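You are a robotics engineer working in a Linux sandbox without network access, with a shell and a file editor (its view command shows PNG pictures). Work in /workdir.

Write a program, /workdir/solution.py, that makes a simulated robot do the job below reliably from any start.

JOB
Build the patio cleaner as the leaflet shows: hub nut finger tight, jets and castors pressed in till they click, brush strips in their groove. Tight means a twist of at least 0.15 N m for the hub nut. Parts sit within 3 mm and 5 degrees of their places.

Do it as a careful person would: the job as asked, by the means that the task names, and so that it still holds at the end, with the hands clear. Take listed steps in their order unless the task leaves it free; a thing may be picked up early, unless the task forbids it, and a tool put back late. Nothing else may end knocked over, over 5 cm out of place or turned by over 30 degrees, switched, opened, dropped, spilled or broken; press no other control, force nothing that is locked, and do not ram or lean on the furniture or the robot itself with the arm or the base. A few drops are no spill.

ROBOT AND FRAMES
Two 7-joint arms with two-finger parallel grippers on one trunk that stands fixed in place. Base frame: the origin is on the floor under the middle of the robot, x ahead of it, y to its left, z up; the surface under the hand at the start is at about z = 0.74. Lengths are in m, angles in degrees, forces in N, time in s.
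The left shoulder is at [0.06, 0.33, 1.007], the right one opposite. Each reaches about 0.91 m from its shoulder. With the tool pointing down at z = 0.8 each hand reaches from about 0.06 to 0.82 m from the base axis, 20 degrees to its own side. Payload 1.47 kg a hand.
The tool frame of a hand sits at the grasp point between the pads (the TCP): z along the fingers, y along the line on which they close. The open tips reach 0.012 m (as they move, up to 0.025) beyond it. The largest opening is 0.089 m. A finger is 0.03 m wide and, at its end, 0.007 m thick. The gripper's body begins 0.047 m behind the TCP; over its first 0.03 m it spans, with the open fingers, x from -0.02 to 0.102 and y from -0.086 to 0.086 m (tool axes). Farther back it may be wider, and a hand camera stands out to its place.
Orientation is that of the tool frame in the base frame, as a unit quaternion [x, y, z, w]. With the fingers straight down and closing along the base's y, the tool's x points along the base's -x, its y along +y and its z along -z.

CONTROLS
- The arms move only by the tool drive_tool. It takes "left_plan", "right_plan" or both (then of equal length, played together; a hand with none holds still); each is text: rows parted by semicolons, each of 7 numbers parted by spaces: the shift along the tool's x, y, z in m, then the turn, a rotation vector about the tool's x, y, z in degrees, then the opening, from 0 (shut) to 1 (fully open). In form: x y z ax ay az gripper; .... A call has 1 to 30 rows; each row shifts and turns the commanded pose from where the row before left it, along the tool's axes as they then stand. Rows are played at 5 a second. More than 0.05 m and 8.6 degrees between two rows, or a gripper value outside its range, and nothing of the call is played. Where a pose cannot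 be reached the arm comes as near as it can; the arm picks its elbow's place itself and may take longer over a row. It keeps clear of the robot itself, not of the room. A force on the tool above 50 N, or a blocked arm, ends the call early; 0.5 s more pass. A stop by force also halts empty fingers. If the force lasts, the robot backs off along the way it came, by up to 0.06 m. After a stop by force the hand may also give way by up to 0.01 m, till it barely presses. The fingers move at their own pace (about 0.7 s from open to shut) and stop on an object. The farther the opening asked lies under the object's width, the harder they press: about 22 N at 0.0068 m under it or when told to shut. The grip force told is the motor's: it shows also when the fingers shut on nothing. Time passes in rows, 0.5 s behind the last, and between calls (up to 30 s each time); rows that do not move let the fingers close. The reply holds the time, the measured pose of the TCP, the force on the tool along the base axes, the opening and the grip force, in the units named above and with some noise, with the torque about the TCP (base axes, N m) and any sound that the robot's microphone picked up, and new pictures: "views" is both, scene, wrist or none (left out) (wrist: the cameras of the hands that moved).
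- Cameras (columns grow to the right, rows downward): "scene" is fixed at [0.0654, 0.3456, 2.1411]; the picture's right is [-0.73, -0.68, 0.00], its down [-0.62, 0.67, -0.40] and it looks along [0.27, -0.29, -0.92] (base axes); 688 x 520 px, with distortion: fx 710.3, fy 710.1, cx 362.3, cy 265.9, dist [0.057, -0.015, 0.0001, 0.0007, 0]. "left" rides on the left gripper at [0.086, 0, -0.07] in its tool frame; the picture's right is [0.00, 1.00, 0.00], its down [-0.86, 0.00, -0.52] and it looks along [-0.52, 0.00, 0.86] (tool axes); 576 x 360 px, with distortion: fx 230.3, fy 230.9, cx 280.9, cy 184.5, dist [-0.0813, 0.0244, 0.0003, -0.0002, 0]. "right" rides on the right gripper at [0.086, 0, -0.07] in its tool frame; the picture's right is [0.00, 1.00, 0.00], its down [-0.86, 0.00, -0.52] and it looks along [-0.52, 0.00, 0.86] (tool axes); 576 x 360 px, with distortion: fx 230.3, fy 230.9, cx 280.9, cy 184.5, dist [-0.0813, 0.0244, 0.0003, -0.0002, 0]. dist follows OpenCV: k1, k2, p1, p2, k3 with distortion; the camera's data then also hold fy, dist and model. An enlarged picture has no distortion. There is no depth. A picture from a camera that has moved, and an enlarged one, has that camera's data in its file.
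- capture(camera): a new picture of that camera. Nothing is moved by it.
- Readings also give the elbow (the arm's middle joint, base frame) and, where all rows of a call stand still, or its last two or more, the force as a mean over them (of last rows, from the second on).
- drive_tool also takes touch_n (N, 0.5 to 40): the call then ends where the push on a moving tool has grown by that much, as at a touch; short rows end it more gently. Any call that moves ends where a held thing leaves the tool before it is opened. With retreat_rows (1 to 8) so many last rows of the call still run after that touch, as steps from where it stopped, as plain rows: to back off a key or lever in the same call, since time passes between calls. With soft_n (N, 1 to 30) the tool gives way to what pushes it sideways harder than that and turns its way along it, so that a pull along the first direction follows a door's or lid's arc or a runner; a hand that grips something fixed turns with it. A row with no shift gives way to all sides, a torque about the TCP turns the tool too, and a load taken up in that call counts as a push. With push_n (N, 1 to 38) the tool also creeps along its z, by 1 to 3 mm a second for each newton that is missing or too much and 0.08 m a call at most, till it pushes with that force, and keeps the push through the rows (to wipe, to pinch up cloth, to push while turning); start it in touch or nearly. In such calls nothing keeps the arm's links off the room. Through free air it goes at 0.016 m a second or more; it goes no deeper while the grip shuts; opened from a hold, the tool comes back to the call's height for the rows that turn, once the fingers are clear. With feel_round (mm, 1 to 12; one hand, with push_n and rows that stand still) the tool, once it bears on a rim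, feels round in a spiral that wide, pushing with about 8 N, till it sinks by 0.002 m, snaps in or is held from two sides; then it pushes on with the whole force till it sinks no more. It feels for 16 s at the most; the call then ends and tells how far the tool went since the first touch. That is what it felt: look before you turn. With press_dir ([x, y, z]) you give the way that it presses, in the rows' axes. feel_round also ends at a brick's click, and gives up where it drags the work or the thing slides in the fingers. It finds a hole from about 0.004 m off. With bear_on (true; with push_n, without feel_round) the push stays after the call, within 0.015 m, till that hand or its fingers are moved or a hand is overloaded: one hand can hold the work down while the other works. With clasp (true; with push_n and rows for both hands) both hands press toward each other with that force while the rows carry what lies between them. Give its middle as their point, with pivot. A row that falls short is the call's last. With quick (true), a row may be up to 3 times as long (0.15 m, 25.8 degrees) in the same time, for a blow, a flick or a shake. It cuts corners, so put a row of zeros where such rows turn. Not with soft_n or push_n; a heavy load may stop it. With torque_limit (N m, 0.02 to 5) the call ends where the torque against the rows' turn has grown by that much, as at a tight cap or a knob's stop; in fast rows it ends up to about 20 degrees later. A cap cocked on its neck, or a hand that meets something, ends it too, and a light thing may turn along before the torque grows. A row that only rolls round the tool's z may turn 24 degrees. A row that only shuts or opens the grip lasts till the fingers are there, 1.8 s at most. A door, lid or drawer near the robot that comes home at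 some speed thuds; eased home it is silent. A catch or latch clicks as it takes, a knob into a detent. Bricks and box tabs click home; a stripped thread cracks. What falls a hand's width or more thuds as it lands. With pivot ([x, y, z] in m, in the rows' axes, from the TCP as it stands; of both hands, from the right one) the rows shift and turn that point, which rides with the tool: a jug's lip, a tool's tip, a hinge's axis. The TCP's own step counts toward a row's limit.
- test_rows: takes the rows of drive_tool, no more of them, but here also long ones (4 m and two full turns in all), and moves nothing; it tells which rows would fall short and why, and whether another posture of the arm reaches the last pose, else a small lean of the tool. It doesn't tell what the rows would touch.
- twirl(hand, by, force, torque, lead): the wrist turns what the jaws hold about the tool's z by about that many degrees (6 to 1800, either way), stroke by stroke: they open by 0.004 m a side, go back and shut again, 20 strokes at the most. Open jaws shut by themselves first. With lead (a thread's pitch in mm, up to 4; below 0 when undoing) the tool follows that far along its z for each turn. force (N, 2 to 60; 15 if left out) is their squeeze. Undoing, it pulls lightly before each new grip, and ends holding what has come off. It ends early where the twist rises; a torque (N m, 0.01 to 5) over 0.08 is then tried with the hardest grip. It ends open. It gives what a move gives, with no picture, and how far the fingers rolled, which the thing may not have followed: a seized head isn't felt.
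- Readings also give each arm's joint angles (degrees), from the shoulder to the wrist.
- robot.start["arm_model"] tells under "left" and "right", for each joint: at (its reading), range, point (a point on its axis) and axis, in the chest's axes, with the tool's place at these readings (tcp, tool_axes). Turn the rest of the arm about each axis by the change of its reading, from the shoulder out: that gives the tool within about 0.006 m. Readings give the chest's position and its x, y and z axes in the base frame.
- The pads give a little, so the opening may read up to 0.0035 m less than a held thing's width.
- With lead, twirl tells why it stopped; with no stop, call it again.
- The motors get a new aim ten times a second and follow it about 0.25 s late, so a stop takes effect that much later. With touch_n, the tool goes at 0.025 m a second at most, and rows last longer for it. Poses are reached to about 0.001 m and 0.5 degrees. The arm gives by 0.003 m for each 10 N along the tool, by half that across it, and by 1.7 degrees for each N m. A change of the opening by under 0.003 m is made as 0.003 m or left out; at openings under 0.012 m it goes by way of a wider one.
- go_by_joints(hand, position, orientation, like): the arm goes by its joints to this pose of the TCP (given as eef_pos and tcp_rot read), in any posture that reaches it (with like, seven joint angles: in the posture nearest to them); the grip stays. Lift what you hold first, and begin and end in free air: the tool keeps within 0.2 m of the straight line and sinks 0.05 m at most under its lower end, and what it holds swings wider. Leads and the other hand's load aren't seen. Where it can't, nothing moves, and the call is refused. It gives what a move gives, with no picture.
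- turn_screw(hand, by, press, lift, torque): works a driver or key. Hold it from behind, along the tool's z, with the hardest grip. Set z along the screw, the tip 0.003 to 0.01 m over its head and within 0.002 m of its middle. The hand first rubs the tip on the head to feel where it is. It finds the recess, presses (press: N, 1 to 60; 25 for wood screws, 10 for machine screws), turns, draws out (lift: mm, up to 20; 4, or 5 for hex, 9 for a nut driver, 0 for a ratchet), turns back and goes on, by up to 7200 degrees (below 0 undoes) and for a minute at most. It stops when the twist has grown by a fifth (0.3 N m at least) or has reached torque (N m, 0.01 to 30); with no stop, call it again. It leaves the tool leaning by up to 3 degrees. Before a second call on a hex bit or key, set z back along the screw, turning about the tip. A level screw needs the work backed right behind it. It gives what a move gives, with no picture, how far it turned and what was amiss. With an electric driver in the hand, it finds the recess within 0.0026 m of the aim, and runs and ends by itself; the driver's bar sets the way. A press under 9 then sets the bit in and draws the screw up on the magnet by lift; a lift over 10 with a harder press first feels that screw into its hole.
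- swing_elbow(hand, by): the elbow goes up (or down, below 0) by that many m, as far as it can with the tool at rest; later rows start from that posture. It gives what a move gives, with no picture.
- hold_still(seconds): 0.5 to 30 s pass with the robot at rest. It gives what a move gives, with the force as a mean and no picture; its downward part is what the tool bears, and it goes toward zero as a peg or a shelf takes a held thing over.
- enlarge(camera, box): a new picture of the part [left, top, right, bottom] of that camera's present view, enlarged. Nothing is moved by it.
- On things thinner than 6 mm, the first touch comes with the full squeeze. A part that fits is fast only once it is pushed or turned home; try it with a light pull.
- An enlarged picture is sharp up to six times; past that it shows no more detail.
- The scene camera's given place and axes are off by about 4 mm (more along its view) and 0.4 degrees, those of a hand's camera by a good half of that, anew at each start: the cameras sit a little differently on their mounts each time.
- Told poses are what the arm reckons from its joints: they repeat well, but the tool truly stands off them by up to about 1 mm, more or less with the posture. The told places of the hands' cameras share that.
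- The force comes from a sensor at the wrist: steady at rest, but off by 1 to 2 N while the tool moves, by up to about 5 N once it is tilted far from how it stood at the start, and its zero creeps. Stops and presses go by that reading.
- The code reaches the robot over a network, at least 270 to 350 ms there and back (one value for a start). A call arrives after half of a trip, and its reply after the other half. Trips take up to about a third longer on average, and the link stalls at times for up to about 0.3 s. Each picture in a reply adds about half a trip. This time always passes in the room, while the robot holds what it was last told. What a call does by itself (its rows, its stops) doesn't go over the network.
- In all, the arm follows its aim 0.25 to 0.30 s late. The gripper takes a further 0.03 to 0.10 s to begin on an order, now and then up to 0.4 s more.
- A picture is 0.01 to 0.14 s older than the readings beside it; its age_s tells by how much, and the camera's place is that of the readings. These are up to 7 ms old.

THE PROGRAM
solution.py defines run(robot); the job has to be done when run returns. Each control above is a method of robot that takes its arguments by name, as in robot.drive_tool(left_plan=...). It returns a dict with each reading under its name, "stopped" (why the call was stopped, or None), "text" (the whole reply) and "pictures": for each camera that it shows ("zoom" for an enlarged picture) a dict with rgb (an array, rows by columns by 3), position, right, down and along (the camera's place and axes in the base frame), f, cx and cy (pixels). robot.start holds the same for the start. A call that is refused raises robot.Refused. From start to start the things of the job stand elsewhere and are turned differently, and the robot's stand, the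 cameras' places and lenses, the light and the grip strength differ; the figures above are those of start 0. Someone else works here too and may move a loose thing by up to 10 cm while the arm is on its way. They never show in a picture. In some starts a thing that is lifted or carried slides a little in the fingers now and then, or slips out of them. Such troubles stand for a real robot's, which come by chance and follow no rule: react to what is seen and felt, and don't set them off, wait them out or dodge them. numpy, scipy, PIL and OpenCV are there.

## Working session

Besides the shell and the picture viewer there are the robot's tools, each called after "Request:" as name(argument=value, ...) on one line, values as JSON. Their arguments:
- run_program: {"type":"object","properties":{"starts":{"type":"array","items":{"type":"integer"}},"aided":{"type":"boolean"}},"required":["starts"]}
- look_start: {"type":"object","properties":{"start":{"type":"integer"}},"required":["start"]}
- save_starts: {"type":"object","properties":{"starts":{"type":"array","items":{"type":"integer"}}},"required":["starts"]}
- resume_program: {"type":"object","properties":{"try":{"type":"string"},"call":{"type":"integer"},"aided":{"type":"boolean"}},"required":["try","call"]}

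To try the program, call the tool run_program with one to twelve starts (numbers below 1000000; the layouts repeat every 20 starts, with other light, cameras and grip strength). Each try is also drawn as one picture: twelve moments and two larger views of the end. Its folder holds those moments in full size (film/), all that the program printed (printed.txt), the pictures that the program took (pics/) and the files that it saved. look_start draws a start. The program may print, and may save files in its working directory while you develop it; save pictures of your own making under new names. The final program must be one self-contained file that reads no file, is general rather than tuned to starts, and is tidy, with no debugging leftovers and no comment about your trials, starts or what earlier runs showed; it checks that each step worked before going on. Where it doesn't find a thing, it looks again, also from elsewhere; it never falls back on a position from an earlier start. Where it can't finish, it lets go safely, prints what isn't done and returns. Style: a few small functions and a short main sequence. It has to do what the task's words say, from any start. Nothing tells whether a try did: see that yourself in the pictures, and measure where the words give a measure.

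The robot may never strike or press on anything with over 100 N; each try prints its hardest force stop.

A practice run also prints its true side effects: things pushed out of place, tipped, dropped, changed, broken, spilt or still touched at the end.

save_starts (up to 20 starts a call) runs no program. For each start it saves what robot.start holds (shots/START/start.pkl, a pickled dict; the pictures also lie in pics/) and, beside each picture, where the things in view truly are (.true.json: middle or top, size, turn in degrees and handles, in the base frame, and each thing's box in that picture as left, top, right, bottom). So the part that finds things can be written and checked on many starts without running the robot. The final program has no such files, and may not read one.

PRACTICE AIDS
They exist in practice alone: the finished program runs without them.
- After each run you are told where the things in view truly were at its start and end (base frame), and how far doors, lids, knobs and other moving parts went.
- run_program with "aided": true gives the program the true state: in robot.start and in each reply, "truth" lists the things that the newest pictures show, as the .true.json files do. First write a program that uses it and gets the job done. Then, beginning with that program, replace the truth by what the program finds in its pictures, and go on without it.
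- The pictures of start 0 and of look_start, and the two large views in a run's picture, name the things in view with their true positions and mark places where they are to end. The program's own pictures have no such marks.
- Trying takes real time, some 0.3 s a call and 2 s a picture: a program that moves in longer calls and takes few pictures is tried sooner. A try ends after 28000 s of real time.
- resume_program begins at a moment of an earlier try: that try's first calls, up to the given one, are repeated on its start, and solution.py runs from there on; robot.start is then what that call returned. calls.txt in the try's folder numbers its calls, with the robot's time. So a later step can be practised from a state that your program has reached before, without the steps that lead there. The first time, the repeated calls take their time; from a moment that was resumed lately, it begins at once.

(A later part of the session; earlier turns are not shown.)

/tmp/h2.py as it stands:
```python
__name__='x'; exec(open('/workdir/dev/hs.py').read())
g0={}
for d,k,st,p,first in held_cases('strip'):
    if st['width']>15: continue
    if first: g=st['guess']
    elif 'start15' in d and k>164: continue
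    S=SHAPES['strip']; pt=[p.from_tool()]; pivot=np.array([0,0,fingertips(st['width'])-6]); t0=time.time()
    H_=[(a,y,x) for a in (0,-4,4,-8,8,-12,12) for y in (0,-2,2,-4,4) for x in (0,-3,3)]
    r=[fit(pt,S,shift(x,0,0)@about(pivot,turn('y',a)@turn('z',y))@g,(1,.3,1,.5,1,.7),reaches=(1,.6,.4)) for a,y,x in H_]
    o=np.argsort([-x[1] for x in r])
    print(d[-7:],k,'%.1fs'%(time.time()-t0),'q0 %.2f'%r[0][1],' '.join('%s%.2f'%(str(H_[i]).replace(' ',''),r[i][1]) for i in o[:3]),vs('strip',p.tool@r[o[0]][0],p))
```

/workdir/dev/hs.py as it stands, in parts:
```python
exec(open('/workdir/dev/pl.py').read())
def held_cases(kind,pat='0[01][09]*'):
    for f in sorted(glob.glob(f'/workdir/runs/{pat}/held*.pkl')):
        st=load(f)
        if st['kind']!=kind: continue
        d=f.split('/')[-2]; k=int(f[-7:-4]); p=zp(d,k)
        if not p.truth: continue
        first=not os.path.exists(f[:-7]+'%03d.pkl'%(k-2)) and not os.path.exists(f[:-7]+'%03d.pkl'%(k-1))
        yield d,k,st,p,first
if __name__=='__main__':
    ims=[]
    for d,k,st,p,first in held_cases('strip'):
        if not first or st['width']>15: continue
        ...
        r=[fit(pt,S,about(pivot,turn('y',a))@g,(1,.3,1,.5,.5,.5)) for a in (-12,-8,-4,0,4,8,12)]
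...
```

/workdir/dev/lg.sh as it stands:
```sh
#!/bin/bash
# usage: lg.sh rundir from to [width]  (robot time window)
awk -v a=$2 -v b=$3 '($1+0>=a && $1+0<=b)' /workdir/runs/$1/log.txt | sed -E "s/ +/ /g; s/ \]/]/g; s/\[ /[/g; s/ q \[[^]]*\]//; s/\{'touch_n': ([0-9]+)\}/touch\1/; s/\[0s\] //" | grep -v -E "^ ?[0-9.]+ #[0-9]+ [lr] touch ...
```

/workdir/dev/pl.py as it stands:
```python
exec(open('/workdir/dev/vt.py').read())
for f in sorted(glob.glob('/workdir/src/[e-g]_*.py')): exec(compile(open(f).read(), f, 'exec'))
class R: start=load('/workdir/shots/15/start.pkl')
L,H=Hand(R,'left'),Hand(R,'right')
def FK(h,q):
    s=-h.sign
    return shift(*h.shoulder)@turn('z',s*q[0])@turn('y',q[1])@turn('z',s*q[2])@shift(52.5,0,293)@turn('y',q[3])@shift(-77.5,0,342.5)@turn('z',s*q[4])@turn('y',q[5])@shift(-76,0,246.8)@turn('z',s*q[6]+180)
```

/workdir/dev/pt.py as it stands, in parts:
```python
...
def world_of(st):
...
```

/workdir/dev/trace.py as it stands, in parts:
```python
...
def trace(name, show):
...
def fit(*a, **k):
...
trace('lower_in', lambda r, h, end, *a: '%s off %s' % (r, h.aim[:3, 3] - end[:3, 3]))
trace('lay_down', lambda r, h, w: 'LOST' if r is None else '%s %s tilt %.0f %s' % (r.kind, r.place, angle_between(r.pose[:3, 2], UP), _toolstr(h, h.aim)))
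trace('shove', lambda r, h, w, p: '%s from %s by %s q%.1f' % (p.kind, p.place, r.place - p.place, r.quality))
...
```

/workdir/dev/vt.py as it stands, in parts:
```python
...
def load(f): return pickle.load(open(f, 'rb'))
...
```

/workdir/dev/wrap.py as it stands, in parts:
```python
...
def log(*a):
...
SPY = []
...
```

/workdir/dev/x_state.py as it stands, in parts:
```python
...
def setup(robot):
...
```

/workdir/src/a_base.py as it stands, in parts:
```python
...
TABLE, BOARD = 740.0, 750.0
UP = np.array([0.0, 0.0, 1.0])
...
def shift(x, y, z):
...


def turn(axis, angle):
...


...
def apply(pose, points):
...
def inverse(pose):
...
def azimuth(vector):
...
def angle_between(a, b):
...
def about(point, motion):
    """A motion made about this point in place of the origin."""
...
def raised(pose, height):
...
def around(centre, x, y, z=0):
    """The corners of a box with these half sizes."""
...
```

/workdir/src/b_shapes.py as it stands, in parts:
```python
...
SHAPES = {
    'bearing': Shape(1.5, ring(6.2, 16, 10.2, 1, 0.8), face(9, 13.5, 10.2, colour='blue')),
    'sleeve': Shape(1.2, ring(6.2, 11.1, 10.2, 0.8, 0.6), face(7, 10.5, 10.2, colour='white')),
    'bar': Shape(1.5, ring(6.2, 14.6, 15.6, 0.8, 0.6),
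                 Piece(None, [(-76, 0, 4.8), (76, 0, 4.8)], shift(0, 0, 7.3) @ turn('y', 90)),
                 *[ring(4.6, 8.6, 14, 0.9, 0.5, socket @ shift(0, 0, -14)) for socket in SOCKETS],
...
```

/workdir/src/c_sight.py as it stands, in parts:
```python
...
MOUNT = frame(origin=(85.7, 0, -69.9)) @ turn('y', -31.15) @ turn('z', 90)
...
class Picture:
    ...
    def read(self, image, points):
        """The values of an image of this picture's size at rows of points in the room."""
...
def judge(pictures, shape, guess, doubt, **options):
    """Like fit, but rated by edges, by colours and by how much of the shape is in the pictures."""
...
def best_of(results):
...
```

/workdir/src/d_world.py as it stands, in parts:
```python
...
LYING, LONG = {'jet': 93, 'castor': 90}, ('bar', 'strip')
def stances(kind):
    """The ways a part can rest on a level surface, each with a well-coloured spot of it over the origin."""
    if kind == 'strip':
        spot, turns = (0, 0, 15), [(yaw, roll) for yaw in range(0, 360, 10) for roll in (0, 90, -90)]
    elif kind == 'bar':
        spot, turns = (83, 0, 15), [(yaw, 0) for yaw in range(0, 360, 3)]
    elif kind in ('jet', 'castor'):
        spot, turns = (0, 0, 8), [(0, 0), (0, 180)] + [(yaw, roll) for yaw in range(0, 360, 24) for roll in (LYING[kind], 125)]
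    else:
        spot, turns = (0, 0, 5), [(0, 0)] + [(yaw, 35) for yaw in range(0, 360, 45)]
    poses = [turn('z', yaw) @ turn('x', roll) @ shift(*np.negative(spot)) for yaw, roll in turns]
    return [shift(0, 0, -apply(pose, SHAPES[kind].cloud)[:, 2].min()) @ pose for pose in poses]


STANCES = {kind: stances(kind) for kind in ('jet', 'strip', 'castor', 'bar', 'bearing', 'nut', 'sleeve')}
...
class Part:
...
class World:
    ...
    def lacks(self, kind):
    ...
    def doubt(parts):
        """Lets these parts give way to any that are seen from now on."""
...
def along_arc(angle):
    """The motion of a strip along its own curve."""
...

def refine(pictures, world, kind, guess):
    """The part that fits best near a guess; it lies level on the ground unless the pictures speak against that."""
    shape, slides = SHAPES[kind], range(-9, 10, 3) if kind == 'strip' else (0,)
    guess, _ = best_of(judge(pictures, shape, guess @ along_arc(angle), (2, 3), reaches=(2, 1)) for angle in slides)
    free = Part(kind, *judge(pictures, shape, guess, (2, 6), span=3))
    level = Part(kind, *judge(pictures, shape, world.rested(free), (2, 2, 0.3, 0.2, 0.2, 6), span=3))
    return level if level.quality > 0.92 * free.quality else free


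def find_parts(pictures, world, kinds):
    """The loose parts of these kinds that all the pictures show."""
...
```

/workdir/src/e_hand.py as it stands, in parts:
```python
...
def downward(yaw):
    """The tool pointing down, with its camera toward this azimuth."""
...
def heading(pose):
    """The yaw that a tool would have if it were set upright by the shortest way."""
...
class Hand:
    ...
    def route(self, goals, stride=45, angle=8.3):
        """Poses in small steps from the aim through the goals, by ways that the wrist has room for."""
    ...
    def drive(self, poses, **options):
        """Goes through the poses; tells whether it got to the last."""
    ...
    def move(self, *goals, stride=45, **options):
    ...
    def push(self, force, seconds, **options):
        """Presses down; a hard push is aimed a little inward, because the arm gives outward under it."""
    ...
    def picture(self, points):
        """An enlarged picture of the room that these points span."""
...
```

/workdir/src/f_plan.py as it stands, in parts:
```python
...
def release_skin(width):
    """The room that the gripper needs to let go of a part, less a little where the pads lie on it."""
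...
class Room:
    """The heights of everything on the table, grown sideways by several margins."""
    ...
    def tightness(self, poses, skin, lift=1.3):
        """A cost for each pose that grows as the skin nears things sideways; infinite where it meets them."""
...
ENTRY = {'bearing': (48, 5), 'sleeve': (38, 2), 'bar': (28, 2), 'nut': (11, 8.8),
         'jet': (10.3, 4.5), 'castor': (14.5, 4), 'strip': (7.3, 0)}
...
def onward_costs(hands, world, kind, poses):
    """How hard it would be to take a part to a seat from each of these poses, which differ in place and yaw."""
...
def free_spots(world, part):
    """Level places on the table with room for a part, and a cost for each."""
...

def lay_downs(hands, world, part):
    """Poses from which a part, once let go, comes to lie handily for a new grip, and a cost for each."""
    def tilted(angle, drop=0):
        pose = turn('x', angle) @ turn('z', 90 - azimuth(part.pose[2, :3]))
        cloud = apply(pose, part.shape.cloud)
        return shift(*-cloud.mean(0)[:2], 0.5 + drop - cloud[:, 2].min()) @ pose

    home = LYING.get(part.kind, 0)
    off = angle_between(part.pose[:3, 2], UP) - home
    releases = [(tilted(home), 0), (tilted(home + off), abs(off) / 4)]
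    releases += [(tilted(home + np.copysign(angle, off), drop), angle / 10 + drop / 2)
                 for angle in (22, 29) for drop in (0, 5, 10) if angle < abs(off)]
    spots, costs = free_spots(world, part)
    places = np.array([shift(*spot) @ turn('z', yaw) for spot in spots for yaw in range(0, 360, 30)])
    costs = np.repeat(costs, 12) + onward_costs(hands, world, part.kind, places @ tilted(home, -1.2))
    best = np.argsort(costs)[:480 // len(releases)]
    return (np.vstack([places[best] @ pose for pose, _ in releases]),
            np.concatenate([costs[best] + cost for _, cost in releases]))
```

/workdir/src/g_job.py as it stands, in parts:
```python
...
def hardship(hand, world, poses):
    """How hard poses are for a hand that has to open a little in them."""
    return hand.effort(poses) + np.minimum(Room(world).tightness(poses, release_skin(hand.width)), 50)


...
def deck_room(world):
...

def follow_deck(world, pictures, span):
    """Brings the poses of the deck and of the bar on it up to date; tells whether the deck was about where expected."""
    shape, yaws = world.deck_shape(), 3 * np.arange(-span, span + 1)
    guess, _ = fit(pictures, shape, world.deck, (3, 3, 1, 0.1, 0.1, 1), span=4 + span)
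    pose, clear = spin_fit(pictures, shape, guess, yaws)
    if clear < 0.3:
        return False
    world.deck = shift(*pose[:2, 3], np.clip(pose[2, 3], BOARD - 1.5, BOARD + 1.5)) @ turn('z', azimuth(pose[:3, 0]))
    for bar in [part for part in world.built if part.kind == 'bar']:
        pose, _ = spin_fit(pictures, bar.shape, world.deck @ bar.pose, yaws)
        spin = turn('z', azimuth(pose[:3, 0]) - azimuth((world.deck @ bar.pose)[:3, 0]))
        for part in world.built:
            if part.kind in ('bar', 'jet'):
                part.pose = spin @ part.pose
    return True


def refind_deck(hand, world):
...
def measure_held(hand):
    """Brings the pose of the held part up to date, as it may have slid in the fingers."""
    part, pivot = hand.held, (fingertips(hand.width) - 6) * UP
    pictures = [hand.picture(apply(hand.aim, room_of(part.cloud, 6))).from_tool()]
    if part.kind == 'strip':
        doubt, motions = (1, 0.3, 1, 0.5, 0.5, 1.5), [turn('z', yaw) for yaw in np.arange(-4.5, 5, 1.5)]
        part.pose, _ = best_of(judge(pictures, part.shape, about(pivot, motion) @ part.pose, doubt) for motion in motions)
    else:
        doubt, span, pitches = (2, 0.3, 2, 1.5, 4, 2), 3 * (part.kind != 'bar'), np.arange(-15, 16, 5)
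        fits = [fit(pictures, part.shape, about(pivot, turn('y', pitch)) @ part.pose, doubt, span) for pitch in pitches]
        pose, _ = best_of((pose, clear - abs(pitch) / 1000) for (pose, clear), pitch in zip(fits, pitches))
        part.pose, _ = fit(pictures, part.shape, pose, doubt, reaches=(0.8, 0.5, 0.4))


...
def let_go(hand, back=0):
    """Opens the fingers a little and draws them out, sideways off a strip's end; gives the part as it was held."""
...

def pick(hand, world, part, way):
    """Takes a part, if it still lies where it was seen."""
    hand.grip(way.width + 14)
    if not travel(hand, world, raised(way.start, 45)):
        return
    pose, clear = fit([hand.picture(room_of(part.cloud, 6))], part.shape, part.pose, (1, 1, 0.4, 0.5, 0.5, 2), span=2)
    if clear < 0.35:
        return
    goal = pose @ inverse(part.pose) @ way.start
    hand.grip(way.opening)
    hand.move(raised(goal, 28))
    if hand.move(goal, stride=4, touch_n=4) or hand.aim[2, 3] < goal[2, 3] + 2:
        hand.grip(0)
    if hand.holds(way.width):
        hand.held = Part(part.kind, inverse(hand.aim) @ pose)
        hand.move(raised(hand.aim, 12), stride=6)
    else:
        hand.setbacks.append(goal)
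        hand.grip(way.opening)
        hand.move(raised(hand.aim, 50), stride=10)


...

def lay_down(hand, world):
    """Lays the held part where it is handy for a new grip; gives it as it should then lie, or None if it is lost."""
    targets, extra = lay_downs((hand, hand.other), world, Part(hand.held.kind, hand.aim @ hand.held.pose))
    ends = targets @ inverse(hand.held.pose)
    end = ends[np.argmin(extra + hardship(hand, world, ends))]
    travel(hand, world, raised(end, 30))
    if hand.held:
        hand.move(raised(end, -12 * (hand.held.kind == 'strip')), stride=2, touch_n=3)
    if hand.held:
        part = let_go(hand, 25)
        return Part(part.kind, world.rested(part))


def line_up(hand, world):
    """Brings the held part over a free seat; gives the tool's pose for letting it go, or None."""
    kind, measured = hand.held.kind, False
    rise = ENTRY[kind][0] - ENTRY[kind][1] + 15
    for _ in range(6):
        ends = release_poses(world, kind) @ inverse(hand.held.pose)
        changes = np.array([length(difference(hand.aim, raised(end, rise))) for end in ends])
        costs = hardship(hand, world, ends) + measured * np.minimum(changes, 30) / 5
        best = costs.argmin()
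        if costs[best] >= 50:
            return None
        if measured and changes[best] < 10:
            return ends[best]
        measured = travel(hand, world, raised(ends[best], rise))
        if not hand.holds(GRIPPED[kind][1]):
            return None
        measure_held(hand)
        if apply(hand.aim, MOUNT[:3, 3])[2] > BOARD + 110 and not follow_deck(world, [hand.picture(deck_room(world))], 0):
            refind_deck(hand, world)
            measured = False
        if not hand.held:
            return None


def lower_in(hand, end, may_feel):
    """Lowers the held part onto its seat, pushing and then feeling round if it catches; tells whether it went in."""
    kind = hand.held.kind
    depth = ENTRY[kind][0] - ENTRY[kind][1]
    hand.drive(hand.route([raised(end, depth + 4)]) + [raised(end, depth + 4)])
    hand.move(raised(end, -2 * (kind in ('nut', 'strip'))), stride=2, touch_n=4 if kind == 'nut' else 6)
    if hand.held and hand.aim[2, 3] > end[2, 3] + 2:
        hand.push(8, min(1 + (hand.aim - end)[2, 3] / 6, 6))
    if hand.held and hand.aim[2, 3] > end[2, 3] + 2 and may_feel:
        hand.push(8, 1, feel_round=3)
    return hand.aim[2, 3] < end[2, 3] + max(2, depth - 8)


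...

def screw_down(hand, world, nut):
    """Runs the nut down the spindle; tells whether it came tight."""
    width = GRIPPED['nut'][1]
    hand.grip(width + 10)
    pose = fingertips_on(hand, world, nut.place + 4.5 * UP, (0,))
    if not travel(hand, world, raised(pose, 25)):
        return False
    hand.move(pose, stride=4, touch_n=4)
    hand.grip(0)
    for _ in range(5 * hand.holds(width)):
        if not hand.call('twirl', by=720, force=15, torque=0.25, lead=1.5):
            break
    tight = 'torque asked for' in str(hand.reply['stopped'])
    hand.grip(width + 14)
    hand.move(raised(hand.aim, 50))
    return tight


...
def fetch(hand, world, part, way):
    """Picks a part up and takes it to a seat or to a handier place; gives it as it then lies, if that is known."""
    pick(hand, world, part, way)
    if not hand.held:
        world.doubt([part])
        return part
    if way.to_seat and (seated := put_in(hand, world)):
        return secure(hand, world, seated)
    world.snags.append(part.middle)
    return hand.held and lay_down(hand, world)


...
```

View /workdir/pics/a.png

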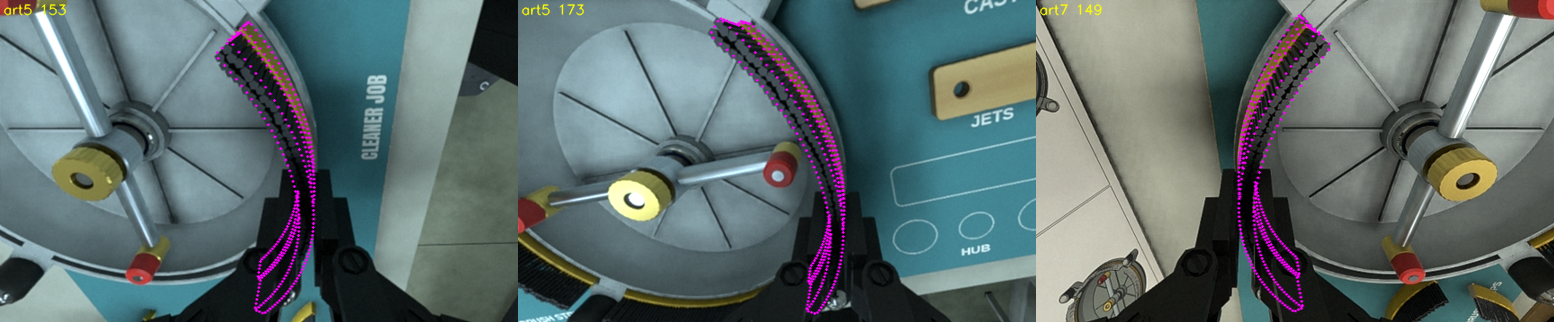

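```bash
cd /workdir && cat dev/p3.py | cut -c1-250 | head -30; cat > dev/n2.py <<'E'
exec(open('/workdir/dev/h2.py').read())
S=SHAPES['nut']; FL=shift(0,0,12.9)@turn('x',180)
for f in sorted(glob.glob('/workdir/runs/01[48]*/insp*.pkl')):
    st=load(f)
    if st['kind']!='nut': continue
    d=f.split('/')[-2]; k=int(f[-7:-4]); ps=[zp(d,k),zp(d,k+1)]; t=tr(ps[0],'nut')
    if t is None or st['found'] is None: continue
    a=judge(ps,S,st['found'],(2,3),span=3); b=judge(ps,S,st['found']@FL,(2,3),span=3); b2=judge(ps,S,shift(0,0,1)@st['found']@FL,(2,3),span=3)
    print(d[-9:],k,'tilt',t['tilt'],'up %.2f flip %.2f %.2f ratio %.2f'%(a[1],b[1],b2[1],b[1]/a[1]))
E
OMP_NUM_THREADS=1 python3 dev/n2.py
```

```text
exec(open('/workdir/dev/pt.py').read().split("if __name__")[0])
def from_insp(f):
    st=load(f); W=world_of(st); p=Part(st['kind'],st['found'])
    if os.path.exists(os.path.dirname(f)+'/leaflet.pkl'): W.leaflet=load(os.path.dirname(f)+'/leaflet.pkl')
    W.loose=[o for o in W.loose if not (o.kind==p.kind and o.overlaps(p))]
    return W,p
ims=[]
for f in sys.argv[1:]:
    W,p=from_insp('/workdir/runs/'+f); room=Room(W); t0=time.time(); w=choose_way((L,H),W,p,0); t1=time.time()
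    h=min((L,H),key=lambda h:length(p.place-h.shoulder)); paths,c=shoves(h,W,p); st,_,en=paths[c.argmin()]; d=(en-st)[:3,3]
    print(f,p.kind,'%.0fs'%(t1-t0),w and 'c%.0f %s w%.0f+%.0f %s %s'%(w.cost,ts(w.hand,w.start),w.width,w.opening-w.width,apply(inverse(w.start)@p.pose,GRIPPED[p.kind][0]*UP).round(),'' if w.to_seat else 'RELAY '+ts(w.hand,w.end)),'| shove %.0fs c%.1
    hh=room.heights[0].reshape(1100,1600); x,y=p.place[:2].astype(int); cc=hh[x-90:x+90,y+710:y+890]
    im=cv2.resize(cv2.applyColorMap(np.clip((cc-735)*4,0,255).astype(np.uint8),cv2.COLORMAP_TURBO),None,fx=1.5,fy=1.5)
    def dots(pts,col):
        for q in pts:
            i,j=int((q[0]-x+90)*1.5),int((q[1]-y+90)*1.5)
            if 0<=i<270 and 0<=j<270: im[i,j]=col
    dots(p.cloud,255)
    if w: sk=gripper_skin(w.opening,w.opening); dots(apply(w.start,sk[sk[:,2]>8]),(0,0,0))
    sk=gripper_skin(0,0)
    if c.min()<np.inf: dots(apply(st,sk[sk[:,2]>8]),(255,0,255)); dots(np.linspace(st[:3,3],en[:3,3],60),(255,0,255))
    ims.append(im[::-1,::-1])
ims+=[ims[0]*0]*(-len(ims)%5)
cv2.imwrite('/workdir/pics/a.png',np.vstack([np.hstack(ims[i:i+5]) for i in range(0,len(ims),5)]))
14_start0 45 tilt 0 up 0.72 flip 0.49 0.49 ratio 0.68
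14_start1 45 tilt 0 up 0.64 flip 0.44 0.44 ratio 0.69
4_start10 50 tilt 0 up 0.72 flip 0.49 0.49 ratio 0.68
4_start12 45 tilt 0 up 0.62 flip 0.44 0.44 ratio 0.71
4_start14 45 tilt 0 up 0.61 flip 0.43 0.43 ratio 0.71
4_start15 47 tilt 0 up 0.71 flip 0.49 0.49 ratio 0.69
4_start16 45 tilt 0 up 0.74 flip 0.50 0.50 ratio 0.67
4_start17 45 tilt 0 up 0.73 flip 0.49 0.49 ratio 0.67
4_start19 54 tilt 0 up 0.67 flip 0.47 0.47 ratio 0.69
14_start3 47 tilt 0 up 0.63 flip 0.45 0.45 ratio 0.71
14_start5 59 tilt 0 up 0.73 flip 0.50 0.50 ratio 0.69
14_start8 51 tilt 0 up 0.70 flip 0.47 0.47 ratio 0.68
14_start8 56 tilt 0 up 0.70 flip 0.47 0.47 ratio 0.67
18_start0 45 tilt 0 up 0.71 flip 0.49 0.49 ratio 0.69
18_start0 50 tilt 0 up 0.71 flip 0.49 0.49 ratio 0.68
18_start1 47 tilt 0 up 0.67 flip 0.46 0.46 ratio 0.69
8_start11 47 tilt 0 up 0.59 flip 0.42 0.42 ratio 0.71
8_start13 45 tilt 0 up 0.76 flip 0.53 0.53 ratio 0.70
8_start14 53 tilt 0 up 0.61 flip 0.43 0.44 ratio 0.71
8_start16 45 tilt 0 up 0.65 flip 0.45 0.45 ratio 0.69
18_start2 51 tilt 0 up 0.64 flip 0.45 0.45 ratio 0.70
18_start4 45 tilt 0 up 0.65 flip 0.46 0.46 ratio 0.71
18_start6 58 tilt 0 up 0.72 flip 0.49 0.49 ratio 0.68
18_start7 45 tilt 0 up 0.73 flip 0.51 0.51 ratio 0.70
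18_start8 53 tilt 0 up 0.72 flip 0.47 0.47 ratio 0.66
18_start9 45 tilt 0 up 0.69 flip 0.48 0.48 ratio 0.69
18_start9 65 tilt 180 up 0.65 flip 0.70 0.70 ratio 1.07
18_start9 74 tilt 180 up 0.63 flip 0.70 0.70 ratio 1.12
18_start9 80 tilt 180 up 0.64 flip 0.71 0.71 ratio 1.11
18_start9 86 tilt 180 up 0.64 flip 0.71 0.72 ratio 1.12
18_start9 92 tilt 180 up 0.66 flip 0.73 0.73 ratio 1.12
18_start9 98 tilt 180 up 0.61 flip 0.68 0.68 ratio 1.11
18_start9 104 tilt 180 up 0.64 flip 0.71 0.71 ratio 1.12
18_start9 110 tilt 180 up 0.63 flip 0.70 0.70 ratio 1.12
18_start9 116 tilt 180 up 0.63 flip 0.70 0.70 ratio 1.11
18_start9 122 tilt 180 up 0.64 flip 0.71 0.71 ratio 1.12
18_start9 128 tilt 180 up 0.63 flip 0.70 0.70 ratio 1.12
18_start9 134 tilt 180 up 0.65 flip 0.73 0.72 ratio 1.12
```

```bash
cd /workdir && dev/lg.sh 018_start16 625 662 200 | grep -E "measure|follow|pick|line_up|look"; dev/lg.sh 018_start16 440 545 200 | grep -E "look_at"; echo; for f in runs/01[48]_start*/log.txt; do grep -A3 "'push_n': 8" $f | grep -E "lower_in" | sed -E "s/ +/ /g; s/.*lower_in//" | tr '\n' ';' | sed -E 's/#[0-9]+ \[.s\]//g'; echo " <- $f" | sed 's/runs.//; s/.log.txt//'; done | cut -c1-260
```

```text
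 628.1 pick z59 #201 ok w17.3 fit q0.66 d [0.6 1.1 -0. -0.1 0.1 0.4]
 633.7 measure_held z60 #203 jet [550 129 825] err [-0.5 0.4 0.3] tilt 1/1 yaw 177.4/50.0 q0.71 slide [-0.3 -0. -0.4 0.4 -0.7 -0.4]
 633.7 line_up z60 #203 l [550 110 820] lean 32 cam-32 roll -69
 533.9 look_at_seat z53 #161 [3s] nut [547 47 804] err [0.6 -1.9 0.3] tilt 0/0 yaw -2.8/10.0 q0.73 off [-0.1 -0. 0.1] []

 z31  True off [ 0.1 0.4 -2.7]; z87  True off [ 0.4 0.3 -2.5]; <- 014_start0
 z31  True off [ 0.1 -1.9 -3.3]; <- 014_start1
 z88  True off [-0.2 0.8 -2.5]; z123  True off [ 1.1 -3.2 0.1]; <- 014_start10
 z31  True off [-0.5 -0.5 -2.6]; z121  True off [ 0.3 -0.7 -2.7]; z165  True off [-0.1 -0.3 -1.1]; <- 014_start12
 z22  True off [-0.1 -0.7 -2.1]; z31  True off [-0.3 -0.7 -2.7]; <- 014_start14
 z33  True off [-0.4 0.1 -2.1]; z71  True off [ 4. 3.9 -6.2]; z101  True off [-0.4 0.4 -2.5]; <- 014_start15
 z22  True off [-0.5 0.9 -2.1]; z31  True off [-0.4 0.6 -3. ]; z151  True off [ 1.1 -0.7 -2.6]; <- 014_start16
 z22  True off [ 1.3 -0.5 -0.9]; z31  True off [-1.3 -1.4 -2.6]; <- 014_start17
 z40  True off [-0.6 -0.5 -3.3]; z117  True off [-0.1 -0.1 -2.6]; <- 014_start19
 z31  True off [ 1.1 -0.6 -4.9]; z103  True off [ 0.7 -1.4 -3.9]; <- 014_start3
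 z36  True off [-0.3 0. -2.5]; z97  True off [ 1.1 -0.2 -1.9]; z145  True off [ 0.2 -0. -0.8]; z154  False off [ 0.1 -0.2 6. ]; z156  True off [-1. 0.8 1.8]; z188  False off [ 0.8 -0.4 4.1]; z190  True off [ 0.3 1.3 -1.5]; <- 014_start5
 z121  True off [ 0. 0. -3.]; <- 014_start8
 z31  True off [-0. 0.7 -2.4]; z106  True off [ 0.8 -0.8 -2.8]; z115  True off [ 1.2 0.5 -0.7]; <- 018_start0
 z33  True off [-0.1 -0.3 -0.2]; z86  True off [ 0.3 0.4 -3.1]; z94  True off [-2.5 0.4 -3.1]; z102  True off [ 0.3 0.4 -3. ]; z129  True off [ 0.1 -0.1 -1.6]; z147  True off [ 0.5 -0.1 -1.8]; <- 018_start1
 z96  True off [ 0.4 0.1 -1.1]; <- 018_start11
 z31  True off [-0.1 0. -3. ]; z88  True off [ 0.8 0.4 -3.2]; <- 018_start13
 z39  True off [ 0.2 -1. -2.3]; <- 018_start14
 z31  True off [-0.9 0.5 -0. ]; z60  True off [ 2.5 -0.7 1.6]; z121  True off [ 1.2 -0.5 -2.4]; z141  True off [ 0.6 -0.4 -3.6]; <- 018_start16
 z37  True off [ 0.6 0.5 -2.3]; <- 018_start2
 z31  True off [-1.4 1.1 -3.8]; <- 018_start4
 z44  True off [-0.1 0.3 -2.9]; <- 018_start6
 z31  True off [-0.2 -0.1 -2.7]; z132  True off [-0.4 0.8 -1.2]; z150  False off [ 1.2 -1.3 13.9]; z152  False off [ 2.4 -2.7 6.2]; z154  False off [-1.6 1.5 6.1]; z162  True off [ 0.1 -0.3 -2.1]; <- 018_start7
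 z39  True off [ 0.7 -0.1 -3.2]; z129  True off [ 0. -0.3 -2.8]; <- 018_start8
 z31  True off [ 0.7 -0.2 -2.9]; <- 018_start9
```

```bash
cd /workdir && python3 - <<'E'
def sub(f,a,b):
    s=open(f).read(); assert s.count(a)==1,(f,a,s.count(a)); open(f,'w').write(s.replace(a,b))
sub('src/d_world.py',"for roll in (0, 90, -90)]","for roll in (0, 90, -90, 180)]")
sub('src/d_world.py',"[(0, 0)] + [(yaw, 35) for yaw in range(0, 360, 45)]","[(0, 0)] + [(yaw, roll) for yaw in range(0, 360, 30) for roll in (35, 90)]")
sub('src/d_world.py',"""    shape, slides = SHAPES[kind], range(-9, 10, 3) if kind == 'strip' else (0,)
    guess, _ = best_of(judge(pictures, shape, guess @ along_arc(angle), (2, 3), reaches=(2, 1)) for angle in slides)
""","""    shape, reaches = SHAPES[kind], (2, 1, 0.5, 0.4) if kind == 'nut' else (2, 1)
    guess, _ = best_of(judge(pictures, shape, guess @ motion, (2, 3), reaches=reaches)
                       for motion in LOOKALIKES.get(kind, [np.eye(4)]))
""")
sub('src/d_world.py',"""def refine(pictures""","""LOOKALIKES = {'strip': [along_arc(angle) for angle in range(-9, 10, 3)],
              'nut': [np.eye(4), shift(0, 0, 12.9) @ turn('x', 180)]}


def refine(pictures""")
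s=open('src/f_plan.py').read()
s=s[:s.index('def lay_downs')]+'''def lay_downs(hands, world, part):
    """Poses from which a part, once let go, comes to lie handily for a new grip, and a cost for each.

    An upturned part gets onto its side first. A strip is let go slantwise, so that it falls away from its low end.
    """
    def tilted(angle, drop=0, spin=0):
        pose = turn('x', angle) @ turn('z', spin + 90 - upside)
        cloud = apply(pose, part.shape.cloud)
        return shift(*-cloud.mean(0)[:2], 0.5 + drop - cloud[:, 2].min()) @ pose

    tilt, home = angle_between(part.pose[:3, 2], UP), LYING.get(part.kind, 0)
    goal = max(home, 90 * (tilt > 135))
    upside = -90 if part.kind == 'strip' and goal else azimuth(part.pose[2, :3])
    if part.kind == 'strip':
        falls = itertools.product((22, 29, 36), (0,), (0,) if goal else (-30, 30))
    else:
        falls = itertools.product((22, 29) if goal == home else (10,), (0, 5, 10), (0,))
    releases = [(tilted(goal), 0), (tilted(tilt), abs(tilt - goal) / 4)]
    releases += [(tilted(goal + np.copysign(angle, tilt - goal), drop, spin), angle / 10 + drop / 2)
                 for angle, drop, spin in falls if angle < abs(tilt - goal)]
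    spots, costs = free_spots(world, part)
    places = np.array([shift(*spot) @ turn('z', yaw) for spot in spots for yaw in range(0, 360, 30)])
    costs = np.repeat(costs, 12) + onward_costs(hands, world, part.kind, places @ tilted(home, -1.2))
    best = np.argsort(costs)[:480 // len(releases)]
    return (np.vstack([places[best] @ pose for pose, _ in releases]),
            np.concatenate([costs[best] + cost for _, cost in releases]))
'''
open('src/f_plan.py','w').write(s)
g='src/g_job.py'
sub(g,"np.minimum(Room(world).tightness(poses, release_skin(hand.width)), 50)","np.minimum(Room(world).tightness(poses, release_skin(hand.width)), 500)")
sub(g,"""def lay_down(hand, world):
    \"\"\"Lays the held part where it is handy for a new grip; gives it as it should then lie, or None if it is lost.\"\"\"
    targets, extra = lay_downs((hand, hand.other), world, Part(hand.held.kind, hand.aim @ hand.held.pose))
""","""def lay_down(hand, world, picked):
    \"\"\"Lays the held part where it is handy for a new grip; gives it as it should then lie, or None if it is lost.\"\"\"
    targets, extra = lay_downs((hand, hand.other), world, picked)
""")
sub(g,"return hand.held and lay_down(hand, world)","return hand.held and lay_down(hand, world, part)")
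sub(g,"""        doubt, span, pitches = (2, 0.3, 2, 1.5, 4, 2), 3 * (part.kind != 'bar'), np.arange(-15, 16, 5)
        fits = [fit(pictures, part.shape, about(pivot, turn('y', pitch)) @ part.pose, doubt, span) for pitch in pitches]
        pose, _ = best_of((pose, clear - abs(pitch) / 1000) for (pose, clear), pitch in zip(fits, pitches))
        part.pose, _ = fit(pictures, part.shape, pose, doubt, reaches=(0.8, 0.5, 0.4))
""","""        doubt, pitches = (2 if part.kind in ('bar', *LYING) else 0.3, 0.3, 2, 1.5, 4, 2), np.arange(-15, 16, 5)
        fits = [fit(pictures, part.shape, about(pivot, turn('y', pitch)) @ part.pose, doubt, 3 * (part.kind != 'bar'))
                for pitch in pitches]
        part.pose, _ = best_of((pose, clear - abs(pitch) / 1000) for (pose, clear), pitch in zip(fits, pitches))
        if doubt[0] > 1:
            part.pose, _ = fit(pictures, part.shape, part.pose, doubt, reaches=(0.8, 0.5, 0.4))
""")
sub(g,"""        if apply(hand.aim, MOUNT[:3, 3])[2] > BOARD + 110 and not follow_deck(world, [hand.picture(deck_room(world))], 0):
""","""        if overlooks_deck(hand.aim) and not follow_deck(world, [hand.picture(deck_room(world))], 0):
""")
sub(g,"""def follow_deck(world""","""def overlooks_deck(pose):
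    return apply(pose, MOUNT[:3, 3])[2] > BOARD + 110


def follow_deck(world""")
sub(g,"""    pick(hand, world, part, way)
    if not hand.held:""","""    if way.to_seat and not overlooks_deck(raised(way.end, 15)):
        refind_deck(hand, world)
    pick(hand, world, part, way)
    if not hand.held:""")
s=open(g).read()
a,b=s.index('def lower_in'),s.index('def screw_down')
s=s[:a]+'''def touch_down(hand, end, height, past, stride, force):
    """Comes down on a pose from a height, and a little past it if nothing is felt; gives how far over it that ends."""
    hand.drive(hand.route([raised(end, height)]) + [raised(end, height)])
    hand.move(raised(end, -past), stride=stride, touch_n=force)
    return hand.aim[2, 3] - end[2, 3]


def lower_in(hand, end, may_feel):
    """Lowers the held part onto its seat, pushing and then feeling round if it catches; tells whether it went in."""
    kind = hand.held.kind
    depth = ENTRY[kind][0] - ENTRY[kind][1]
    if touch_down(hand, end, depth + 4, 2 * (kind == 'strip'), 2, 6) < 2:
        return True
    if hand.held:
        hand.push(8, min(1 + (hand.aim - end)[2, 3] / 6, 6))
    if hand.held and hand.aim[2, 3] > end[2, 3] + 0.6 and may_feel:
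        hand.push(8, 1, feel_round=3)
    return hand.aim[2, 3] < end[2, 3] + max(0.6, depth - 8)


def tap_in(hand, end):
    """Taps the held nut on the spindle's top, off and then round its middle; tells whether it sank onto the tip."""
    spots = [(0, 4.5), (0, 0), (1.6, 0), (-1.6, 0), (0.8, 1.4), (-0.8, -1.4), (-0.8, 1.4), (0.8, -1.4), (3, 0), (-3, 0)]
    top = -np.inf
    for spot in spots:
        aside = shift(*apply(downward(heading(end)), (*spot, 0)))
        height = touch_down(hand, aside @ end, 6, 4, 1, 3)
        if not hand.held or height < top - 1.3:
            return True
        top = max(top, height)
        hand.move(raised(hand.aim, 3))
    return False


def put_in(hand, world):
    """Puts the held part on a seat; gives it as it was let go there, or None."""
    kind = hand.held.kind
    for attempt in range(3):
        end = line_up(hand, world) if hand.held else None
        if end is None:
            return None
        if (tap_in(hand, end) if kind == 'nut' else lower_in(hand, end, attempt > 0 or kind != 'strip')) and hand.held:
            return let_go(hand)
        hand.move(raised(hand.aim, 15), stride=5)


'''+s[b:]
open(g,'w').write(s)
sub('dev/trace.py',"trace('lay_down', lambda r, h, w:","trace('tap_in', lambda r, h, end, *a: '%s off %s' % (r, h.aim[:3, 3] - end[:3, 3]))\ntrace('lay_down', lambda r, h, w, p:")
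E
cat > dev/x_nut.py <<'E'

def run(robot):
    hands, world = setup(robot)
    hand = hands[1]; hand.opening = 0
    def truth(name):
        a = hand.aim; hand.picture(around(hand.aim[:3, 3], 60, 60)); hand.aim = a; return np.array([t['centre'] for t in SPY[0].truth if name in t['name']][0]) * 1000
    nut, deck = truth('nut'), truth('deck')
    hand.held = Part('nut', inverse(hand.aim) @ shift(*nut - 6.5 * UP))
    home = shift(*(deck - nut)[:2], 750 + 56 + 6.5 - nut[2]) @ hand.aim
    for off in ((0, 0), (2, 0), (0, 2), (-2, -2), (-2, 0), (0, -1.5)):
        end = shift(*off, 0) @ home
        r = tap_in(hand, end)
        log('OFF', off, r, (hand.pose - home)[:3, 3], truth('nut') - truth('deck'))
        hand.move(raised(hand.aim, 10), stride=3)
E
dev/mk.sh src/[a-g]_*.py dev/wrap.py dev/x_state.py dev/x_nut.py; cat dev/pt.py | cut -c1-260
```

```text
"""planner test on surveyed worlds"""
exec(open('/workdir/dev/pl.py').read())
from multiprocessing import Pool
L.other,H.other=H,L
class FR:
    Refused=ValueError
Hand.can_reach=lambda s,*g: True
def take_turn(h,w): pass
def world_of(st):
    W=World(st['board']); W.leaflet=st['leaflet']; W.deck=st['deck']
    W.loose=[Part(*p) for p in st['loose']]; W.built=[Part(*p) for p in st['built']]; return W
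def ts(h, T): return '%s lean%.0f/%+.0f roll%.0f' % (h.side[0], angle_between(T[:3, 2], -UP), np.degrees(np.arcsin(T[2, 0])), wrap(heading(T) - azimuth(T[:3, 3] - h.shoulder)))
def surveyed(d):
    name=os.path.basename(d); fs=sorted(glob.glob(d+'/tile*.pkl'))[:9]
    cache='/workdir/dev/cache_%s.pkl'%name
    if not os.path.exists(cache):
        st=load(fs[-1]); W=World(st['deck']); W.leaflet=st['leaflet']
        for f in fs: W.add(find_parts([zp(name,int(f[-7:-4]))],W,list(STANCES)))
        pickle.dump(dict(deck=W.deck,board=W.board,leaflet=W.leaflet,loose=[(p.kind,p.pose,p.quality) for p in W.loose],built=[]),open(cache,'wb'))
    W=world_of(load(cache)); T=[t for f in fs for t in load(d+'/z'+f[-7:])['truth'] or []]
    if os.path.exists(d+'/leaflet.pkl'): W.leaflet=load(d+'/leaflet.pkl')
    dk=[t for t in T if 'deck' in t['name']]
    if dk: W.lay_out(shift(*np.array(dk[0]['centre'][:2])*1000,BOARD)@turn('z',azimuth(W.deck[:3,0])))
    for p in W.loose:
        c=apply(p.pose,MID[p.kind]); m=[t for t in T if p.kind in t['name'] and length(np.array(t['centre'])*1000-c)<15]
        if not m: continue
        t=m[0]; ax=p.pose[:3,2]; want=t['tilt']
        if abs(want-angle_between(ax,UP))>90 and p.kind not in LYING: want=180-want
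        p.pose=shift(*np.array(t['centre'])*1000-c)@about(c,rotation(unit(swing(UP,ax))*(want-angle_between(ax,UP))))@p.pose
    return W
def simulate(W,verbose=True):
    out=[]; tmax=0
    for kind in COUNTS:
        for _ in range(COUNTS[kind]):
            s=''
            for attempt in range(5):
                known=[p for p in W.loose if p.kind==kind]
                if not known: s+='MISSING'; break
                p=known[0]; W.loose.remove(p); t0=time.process_time(); way=choose_way((L,H),W,p,attempt); tmax=max(tmax,time.process_time()-t0)
                if not way:
                    h=min((L,H),key=lambda h:length(p.place-h.shoulder)); paths,c=shoves(h,W,p); st,_,en=paths[c.argmin()]; d=(en-st)[:3,3]
                    s+='SHOVE(%s t%.0f at %s c%.0f az%.0f tip%.0f) '%(p.kind,angle_between(p.pose[:3,2],UP),apply(inverse(W.board),p.place).round(),c.min(),azimuth(d),st[2,3]-fingertips(0))
                    q=Part(p.kind,shift(*d*.9)@p.pose); W.add([Part(p.kind,W.rested(q) if c.min()<np.inf else p.pose)]); continue
                end=Part(p.kind,way.end@inverse(way.start)@p.pose)
                if way.to_seat:
                    s+='%.0f'%way.cost+(' (%s)'%ts(way.hand,way.end) if way.cost>9 else ''); W.built.append(Part(kind,inverse(W.deck)@W.seat_of(end))); break
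                s+='RELAY %s c%.0f t%.0f>%.0f w%.0f %s > '%(p.kind[:3],way.cost,angle_between(p.pose[:3,2],UP),angle_between(end.pose[:3,2],UP),way.width,ts(way.hand,way.start))
                W.snags.append(p.middle); W.add([Part(p.kind,W.rested(end))])
            out.append(kind[:3]+':'+s)
            if not W.built or W.built[-1].kind!=kind: W.built.append(Part(kind,W.free_seats(kind)[0]))
    return 'tmax %.0f '%tmax+' | '.join(out)
def one(d):
    cv2.setNumThreads(1); return os.path.basename(d)+' '+simulate(surveyed(d))
if __name__=='__main__':
    with Pool(2) as P:
        for r in P.imap(one,sorted(sum([glob.glob('/workdir/runs/'+g) for g in sys.argv[1].split(',')],[]))): print(r,flush=True)
```

Request:
resume_program(try="018_start2", call=171, aided=true)

```text
start 2: the program ran to its end; ended at 591 s after 130 calls; force stops 0; side effects: patio nut is still touched; picture: runs/020_start2/film.png
truly, at the start (base frame, m): ball bearing middle [0.266, -0.238, 0.754], turned 106.0 degrees; nylon sleeve middle [0.32, -0.27, 0.755], turned -90.0 degrees; spray bar middle [0.382, -0.319, 0.758], turned 80.0 degrees; brush strip middle [0.323, 0.228, 0.766], turned -85.0 degrees; brush strip middle [0.395, 0.19, 0.766], turned -90.0 degrees; brush strip middle [0.467, 0.226, 0.766], turned 93.0 degrees; brush strip middle [0.552, 0.247, 0.766], turned -71.0 degrees; hub nut middle [0.292, -0.384, 0.757], turned -113.0 degrees; water jet middle [0.447, -0.255, 0.764], turned -90.0 degrees; water jet middle [0.563, -0.309, 0.759], turned -155.0 degrees; ball castor middle [0.604, -0.224, 0.753], turned -62.0 degrees; ball castor middle [0.479, -0.217, 0.764], turned -123.0 degrees; ball castor middle [0.45, -0.403, 0.764], turned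 86.0 degrees; ball castor middle [0.509, -0.41, 0.763], turned 158.0 degrees; cleaner deck middle [0.445, -0.05, 0.779], turned -90.0 degrees; cleaner job board middle [0.425, -0.05, 0.754], turned -90.0 degrees
truly, at the end (base frame, m): ball bearing middle [0.442, -0.054, 0.765], turned 162.0 degrees; nylon sleeve middle [0.442, -0.054, 0.775], turned -76.0 degrees; spray bar middle [0.442, -0.054, 0.788], turned 90.0 degrees; brush strip middle [0.323, 0.228, 0.766], turned -85.0 degrees; brush strip middle [0.396, 0.19, 0.766], turned -90.0 degrees; brush strip middle [0.467, 0.226, 0.766], turned 93.0 degrees; brush strip middle [0.552, 0.247, 0.766], turned -71.0 degrees; hub nut middle [0.442, -0.054, 0.828], turned -74.0 degrees; water jet middle [0.447, -0.255, 0.764], turned -90.0 degrees; water jet middle [0.563, -0.309, 0.759], turned -155.0 degrees; ball castor middle [0.604, -0.224, 0.753], turned -62.0 degrees; ball castor middle [0.479, -0.217, 0.764], turned -123.0 degrees; ball castor middle [0.45, -0.403, 0.764], turned 86.0 degrees; ball castor middle [0.509, -0.41, 0.763], turned 158.0 degrees; cleaner deck middle [0.442, -0.054, 0.779], turned -90.0 degrees; cleaner job board middle [0.425, -0.05, 0.754], turned -90.0 degrees
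```

```bash
cd /workdir && sed -E "s/ +/ /g; s/ q \[[^]]*\]//; s/\{'touch_n': 3\}//; s/\['touched'\]/T/" runs/020_start2/log.txt | cut -c1-100
```

```text
 409.3 #4 r  [452.5 -51.4 836.3] w26.9 F [ 0. -0.7 0.6] T
 413.9 #7 r  [449.3 -47.9 834.1] w26.9 F [-0.7 -1.2 0.4] T
 413.9 OFF (0, 0) True [ 0. 0.2 -0. ] [ 0. 0. 34.]
 420.1 #12 r  [454. -51.8 836.3] w26.9 F [0.1 0. 0.2] T
 424.8 #15 r  [451.7 -47.9 836.2] w26.9 F [ 0.1 -0.4 0.1] T
 429.2 #18 r  [452.5 -46.5 836.2] w26.9 F [ 0.3 -0.1 0.5] T
 433.7 #21 r  [450.2 -49.2 836.1] w26.9 F [ 0.1 -0.3 0.2] T
 438.2 #24 r  [453. -49.2 836.2] w26.9 F [ 0.1 -0.7 0.2] T
 442.9 #27 r  [450.1 -46.7 836. ] w26.9 F [ 0.1 -0.4 0.1] T
 447.5 #30 r  [451.2 -49.9 836.1] w26.9 F [-0.2 -0.5 0.1] T
 452.1 #33 r  [451.4 -46.3 836.1] w26.9 F [-0.2 -0.6 0.2] T
 456.8 #36 r  [453.8 -46.5 836.1] w26.9 F [-0.3 0. 0.3] T
 461.4 #39 r  [448.9 -49.2 834.2] w26.9 F [-0.5 -0.5 0. ] T
 461.4 OFF (2, 0) True [-0.4 -1.1 0.1] [ 0. 0. 34.]
 467.6 #44 r  [452.2 -49.7 836. ] w26.9 F [-0.1 -0.4 0.5] T
 472.3 #47 r  [449.7 -46.2 836.3] w26.9 F [-0.3 -0.5 0.1] T
 476.7 #50 r  [450.8 -45.6 836.2] w26.9 F [-0.2 -0.4 0.1] T
 481.4 #53 r  [448. -46.5 836. ] w26.9 F [0. 0. 0.3] T
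 486.0 #56 r  [450.4 -46.9 836.2] w26.9 F [-0.1 -0.5 0.3] T
 490.6 #59 r  [448.8 -45.3 836.1] w26.9 F [ 0.1 -0.4 0.3] T
 495.1 #62 r  [449.7 -47.6 836. ] w26.9 F [-0.2 -0.2 0.4] T
 499.7 #65 r  [448.6 -44.5 835.9] w26.9 F [-0.2 -0.4 0.4] T
 504.3 #68 r  [451.5 -44.1 836.2] w26.9 F [-0.1 -0.3 0.4] T
 508.8 #71 r  [447.7 -47.2 836. ] w26.9 F [-0.2 -0.6 0.4] T
 509.8 OFF (0, 2) False [-1.8 0.6 5. ] [ 1. 3. 39.]
 516.1 #77 r  [449.8 -54. 836.1] w26.9 F [-0.2 -0.1 0.3] T
 520.7 #80 r  [446.9 -50.7 834.2] w26.9 F [-1.6 -1.3 0.1] T
 520.7 OFF (-2, -2) True [-2.4 -2.6 0.1] [ 0. 0. 34.]
 527.0 #85 r  [451. -50.8 836.1] w26.9 F [-0.4 -0.1 0.2] T
 531.5 #88 r  [447.2 -48.4 836.2] w26.9 F [-0.3 -0.5 0.3] T
 536.1 #91 r  [448.5 -46.6 836.1] w26.9 F [-0.3 -0.5 0.3] T
 540.8 #94 r  [445.9 -49.9 834.2] w26.9 F [-0.2 -0.7 -0.8] T
 540.8 OFF (-2, 0) True [-3.4 -1.8 0.1] [ 0. 0. 34.]
 547.0 #99 r  [452.8 -52.4 836.2] w26.9 F [-0.3 -0.3 0.3] T
 551.5 #102 r  [449. -49.8 835.9] w26.9 F [-0.3 -0.4 0.3] T
 556.1 #105 r  [451.2 -49. 836.3] w26.9 F [-0.3 0.1 0.3] T
 560.6 #108 r  [448.1 -50.1 836.2] w26.9 F [-0.3 -0.2 0.2] T
 565.0 #111 r  [451. -50.1 836.2] w26.9 F [-0.1 0.1 0.5] T
 569.7 #114 r  [447.8 -48.1 836.2] w26.9 F [-0.3 -0.6 0.3] T
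 574.1 #117 r  [449.2 -51. 836. ] w26.9 F [-0.2 -0.4 0.1] T
 578.6 #120 r  [450. -48.3 836.2] w26.9 F [-0.3 -0.2 0.3] T
 583.1 #123 r  [451.6 -47.9 836.3] w26.9 F [-0.1 -0.6 0.1] T
 587.4 #126 r  [446.2 -51. 835.7] w26.9 F [-0.3 -0.5 -0.6] T
 588.4 OFF (0, -1.5) False [-2.8 -4. 4.6] [ 0. -1. 39.]
```

```bash
cd /workdir && cat > dev/v2.py <<'E'
"""finder on saved tiles: usage v2.py run from to [kinds]"""
exec(open('/workdir/dev/pt.py').read().split("if __name__")[0])
def one(a):
    cv2.setNumThreads(1); d,k,kinds=a; st=load(f'/workdir/runs/{d}/tile{k:03d}.pkl'); W=world_of(st); p=zp(d,k); t0=time.time()
    r=find_parts([p],W,kinds or [x for x in STANCES if W.lacks(x)])
    return '%s %d [%.0fs] '%(d,k,time.time()-t0)+'; '.join('%s q%.2f %s'%(x.kind,x.quality,vs(x.kind,x.pose,p).split(' yaw')[0]) for x in r)
if sys.argv[0].endswith('v2.py'):
    d=sys.argv[1]; ks=[int(f[-7:-4]) for f in sorted(glob.glob(f'/workdir/runs/{d}/tile*.pkl'))]
    with Pool(2) as P:
        for r in P.imap(one,[(d,k,sys.argv[4].split(',') if len(sys.argv)>4 else None) for k in ks if int(sys.argv[2])<=k<=int(sys.argv[3])]):
            if 'q0' in r: print(r)
E
export OMP_NUM_THREADS=1; python3 dev/v2.py 018_start6 150 190; python3 dev/v2.py 018_start2 60 90 nut; python3 dev/v2.py 018_start9 54 64 nut
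```

```text
018_start6 150 [1s] strip q0.41 err [ 0.4  0.2 -0.5] tilt 179.9/180
018_start6 151 [3s] strip q0.65 err [ -1.6   4.7 -14.7] tilt 173.2/180
018_start6 166 [2s] strip q0.50 err [ 0.6 -0.  -0.6] tilt 180.0/180
018_start6 175 [2s] strip q0.57 err [ 0.5  0.2 -0.5] tilt 179.9/180
018_start6 184 [3s] strip q0.52 err [ 0.4  0.6 -0.6] tilt 179.9/180
018_start2 60 [0s] nut q0.25 err [-3.4  0.3  1.8] tilt 90.0/90
018_start2 64 [1s] nut q0.26 err [-3.7  0.5  1.9] tilt 90.0/90
018_start2 70 [1s] nut q0.45 err [0.3 1.6 1.8] tilt 90.0/90
018_start2 77 [0s] nut q0.35 err [-0.3 -1.3  1.8] tilt 90.0/90
018_start2 78 [0s] nut q0.29 err [-1.  -1.   1.8] tilt 90.0/90
018_start2 88 [1s] nut q0.26 err [-129.   290.6   -5.1] tilt 99.7/90
018_start9 55 [1s] nut q0.26 err [-68.9 213.2   2.5] tilt 99.7/180
018_start9 57 [1s] nut q0.26 err [ -3.  261.2   2.2] tilt 99.4/180
018_start9 60 [1s] nut q0.25 err [3.9 1.9 8.9] tilt 90.0/180
018_start9 61 [0s] nut q0.27 err [-81.4 182.8   4.5] tilt 74.9/180
```

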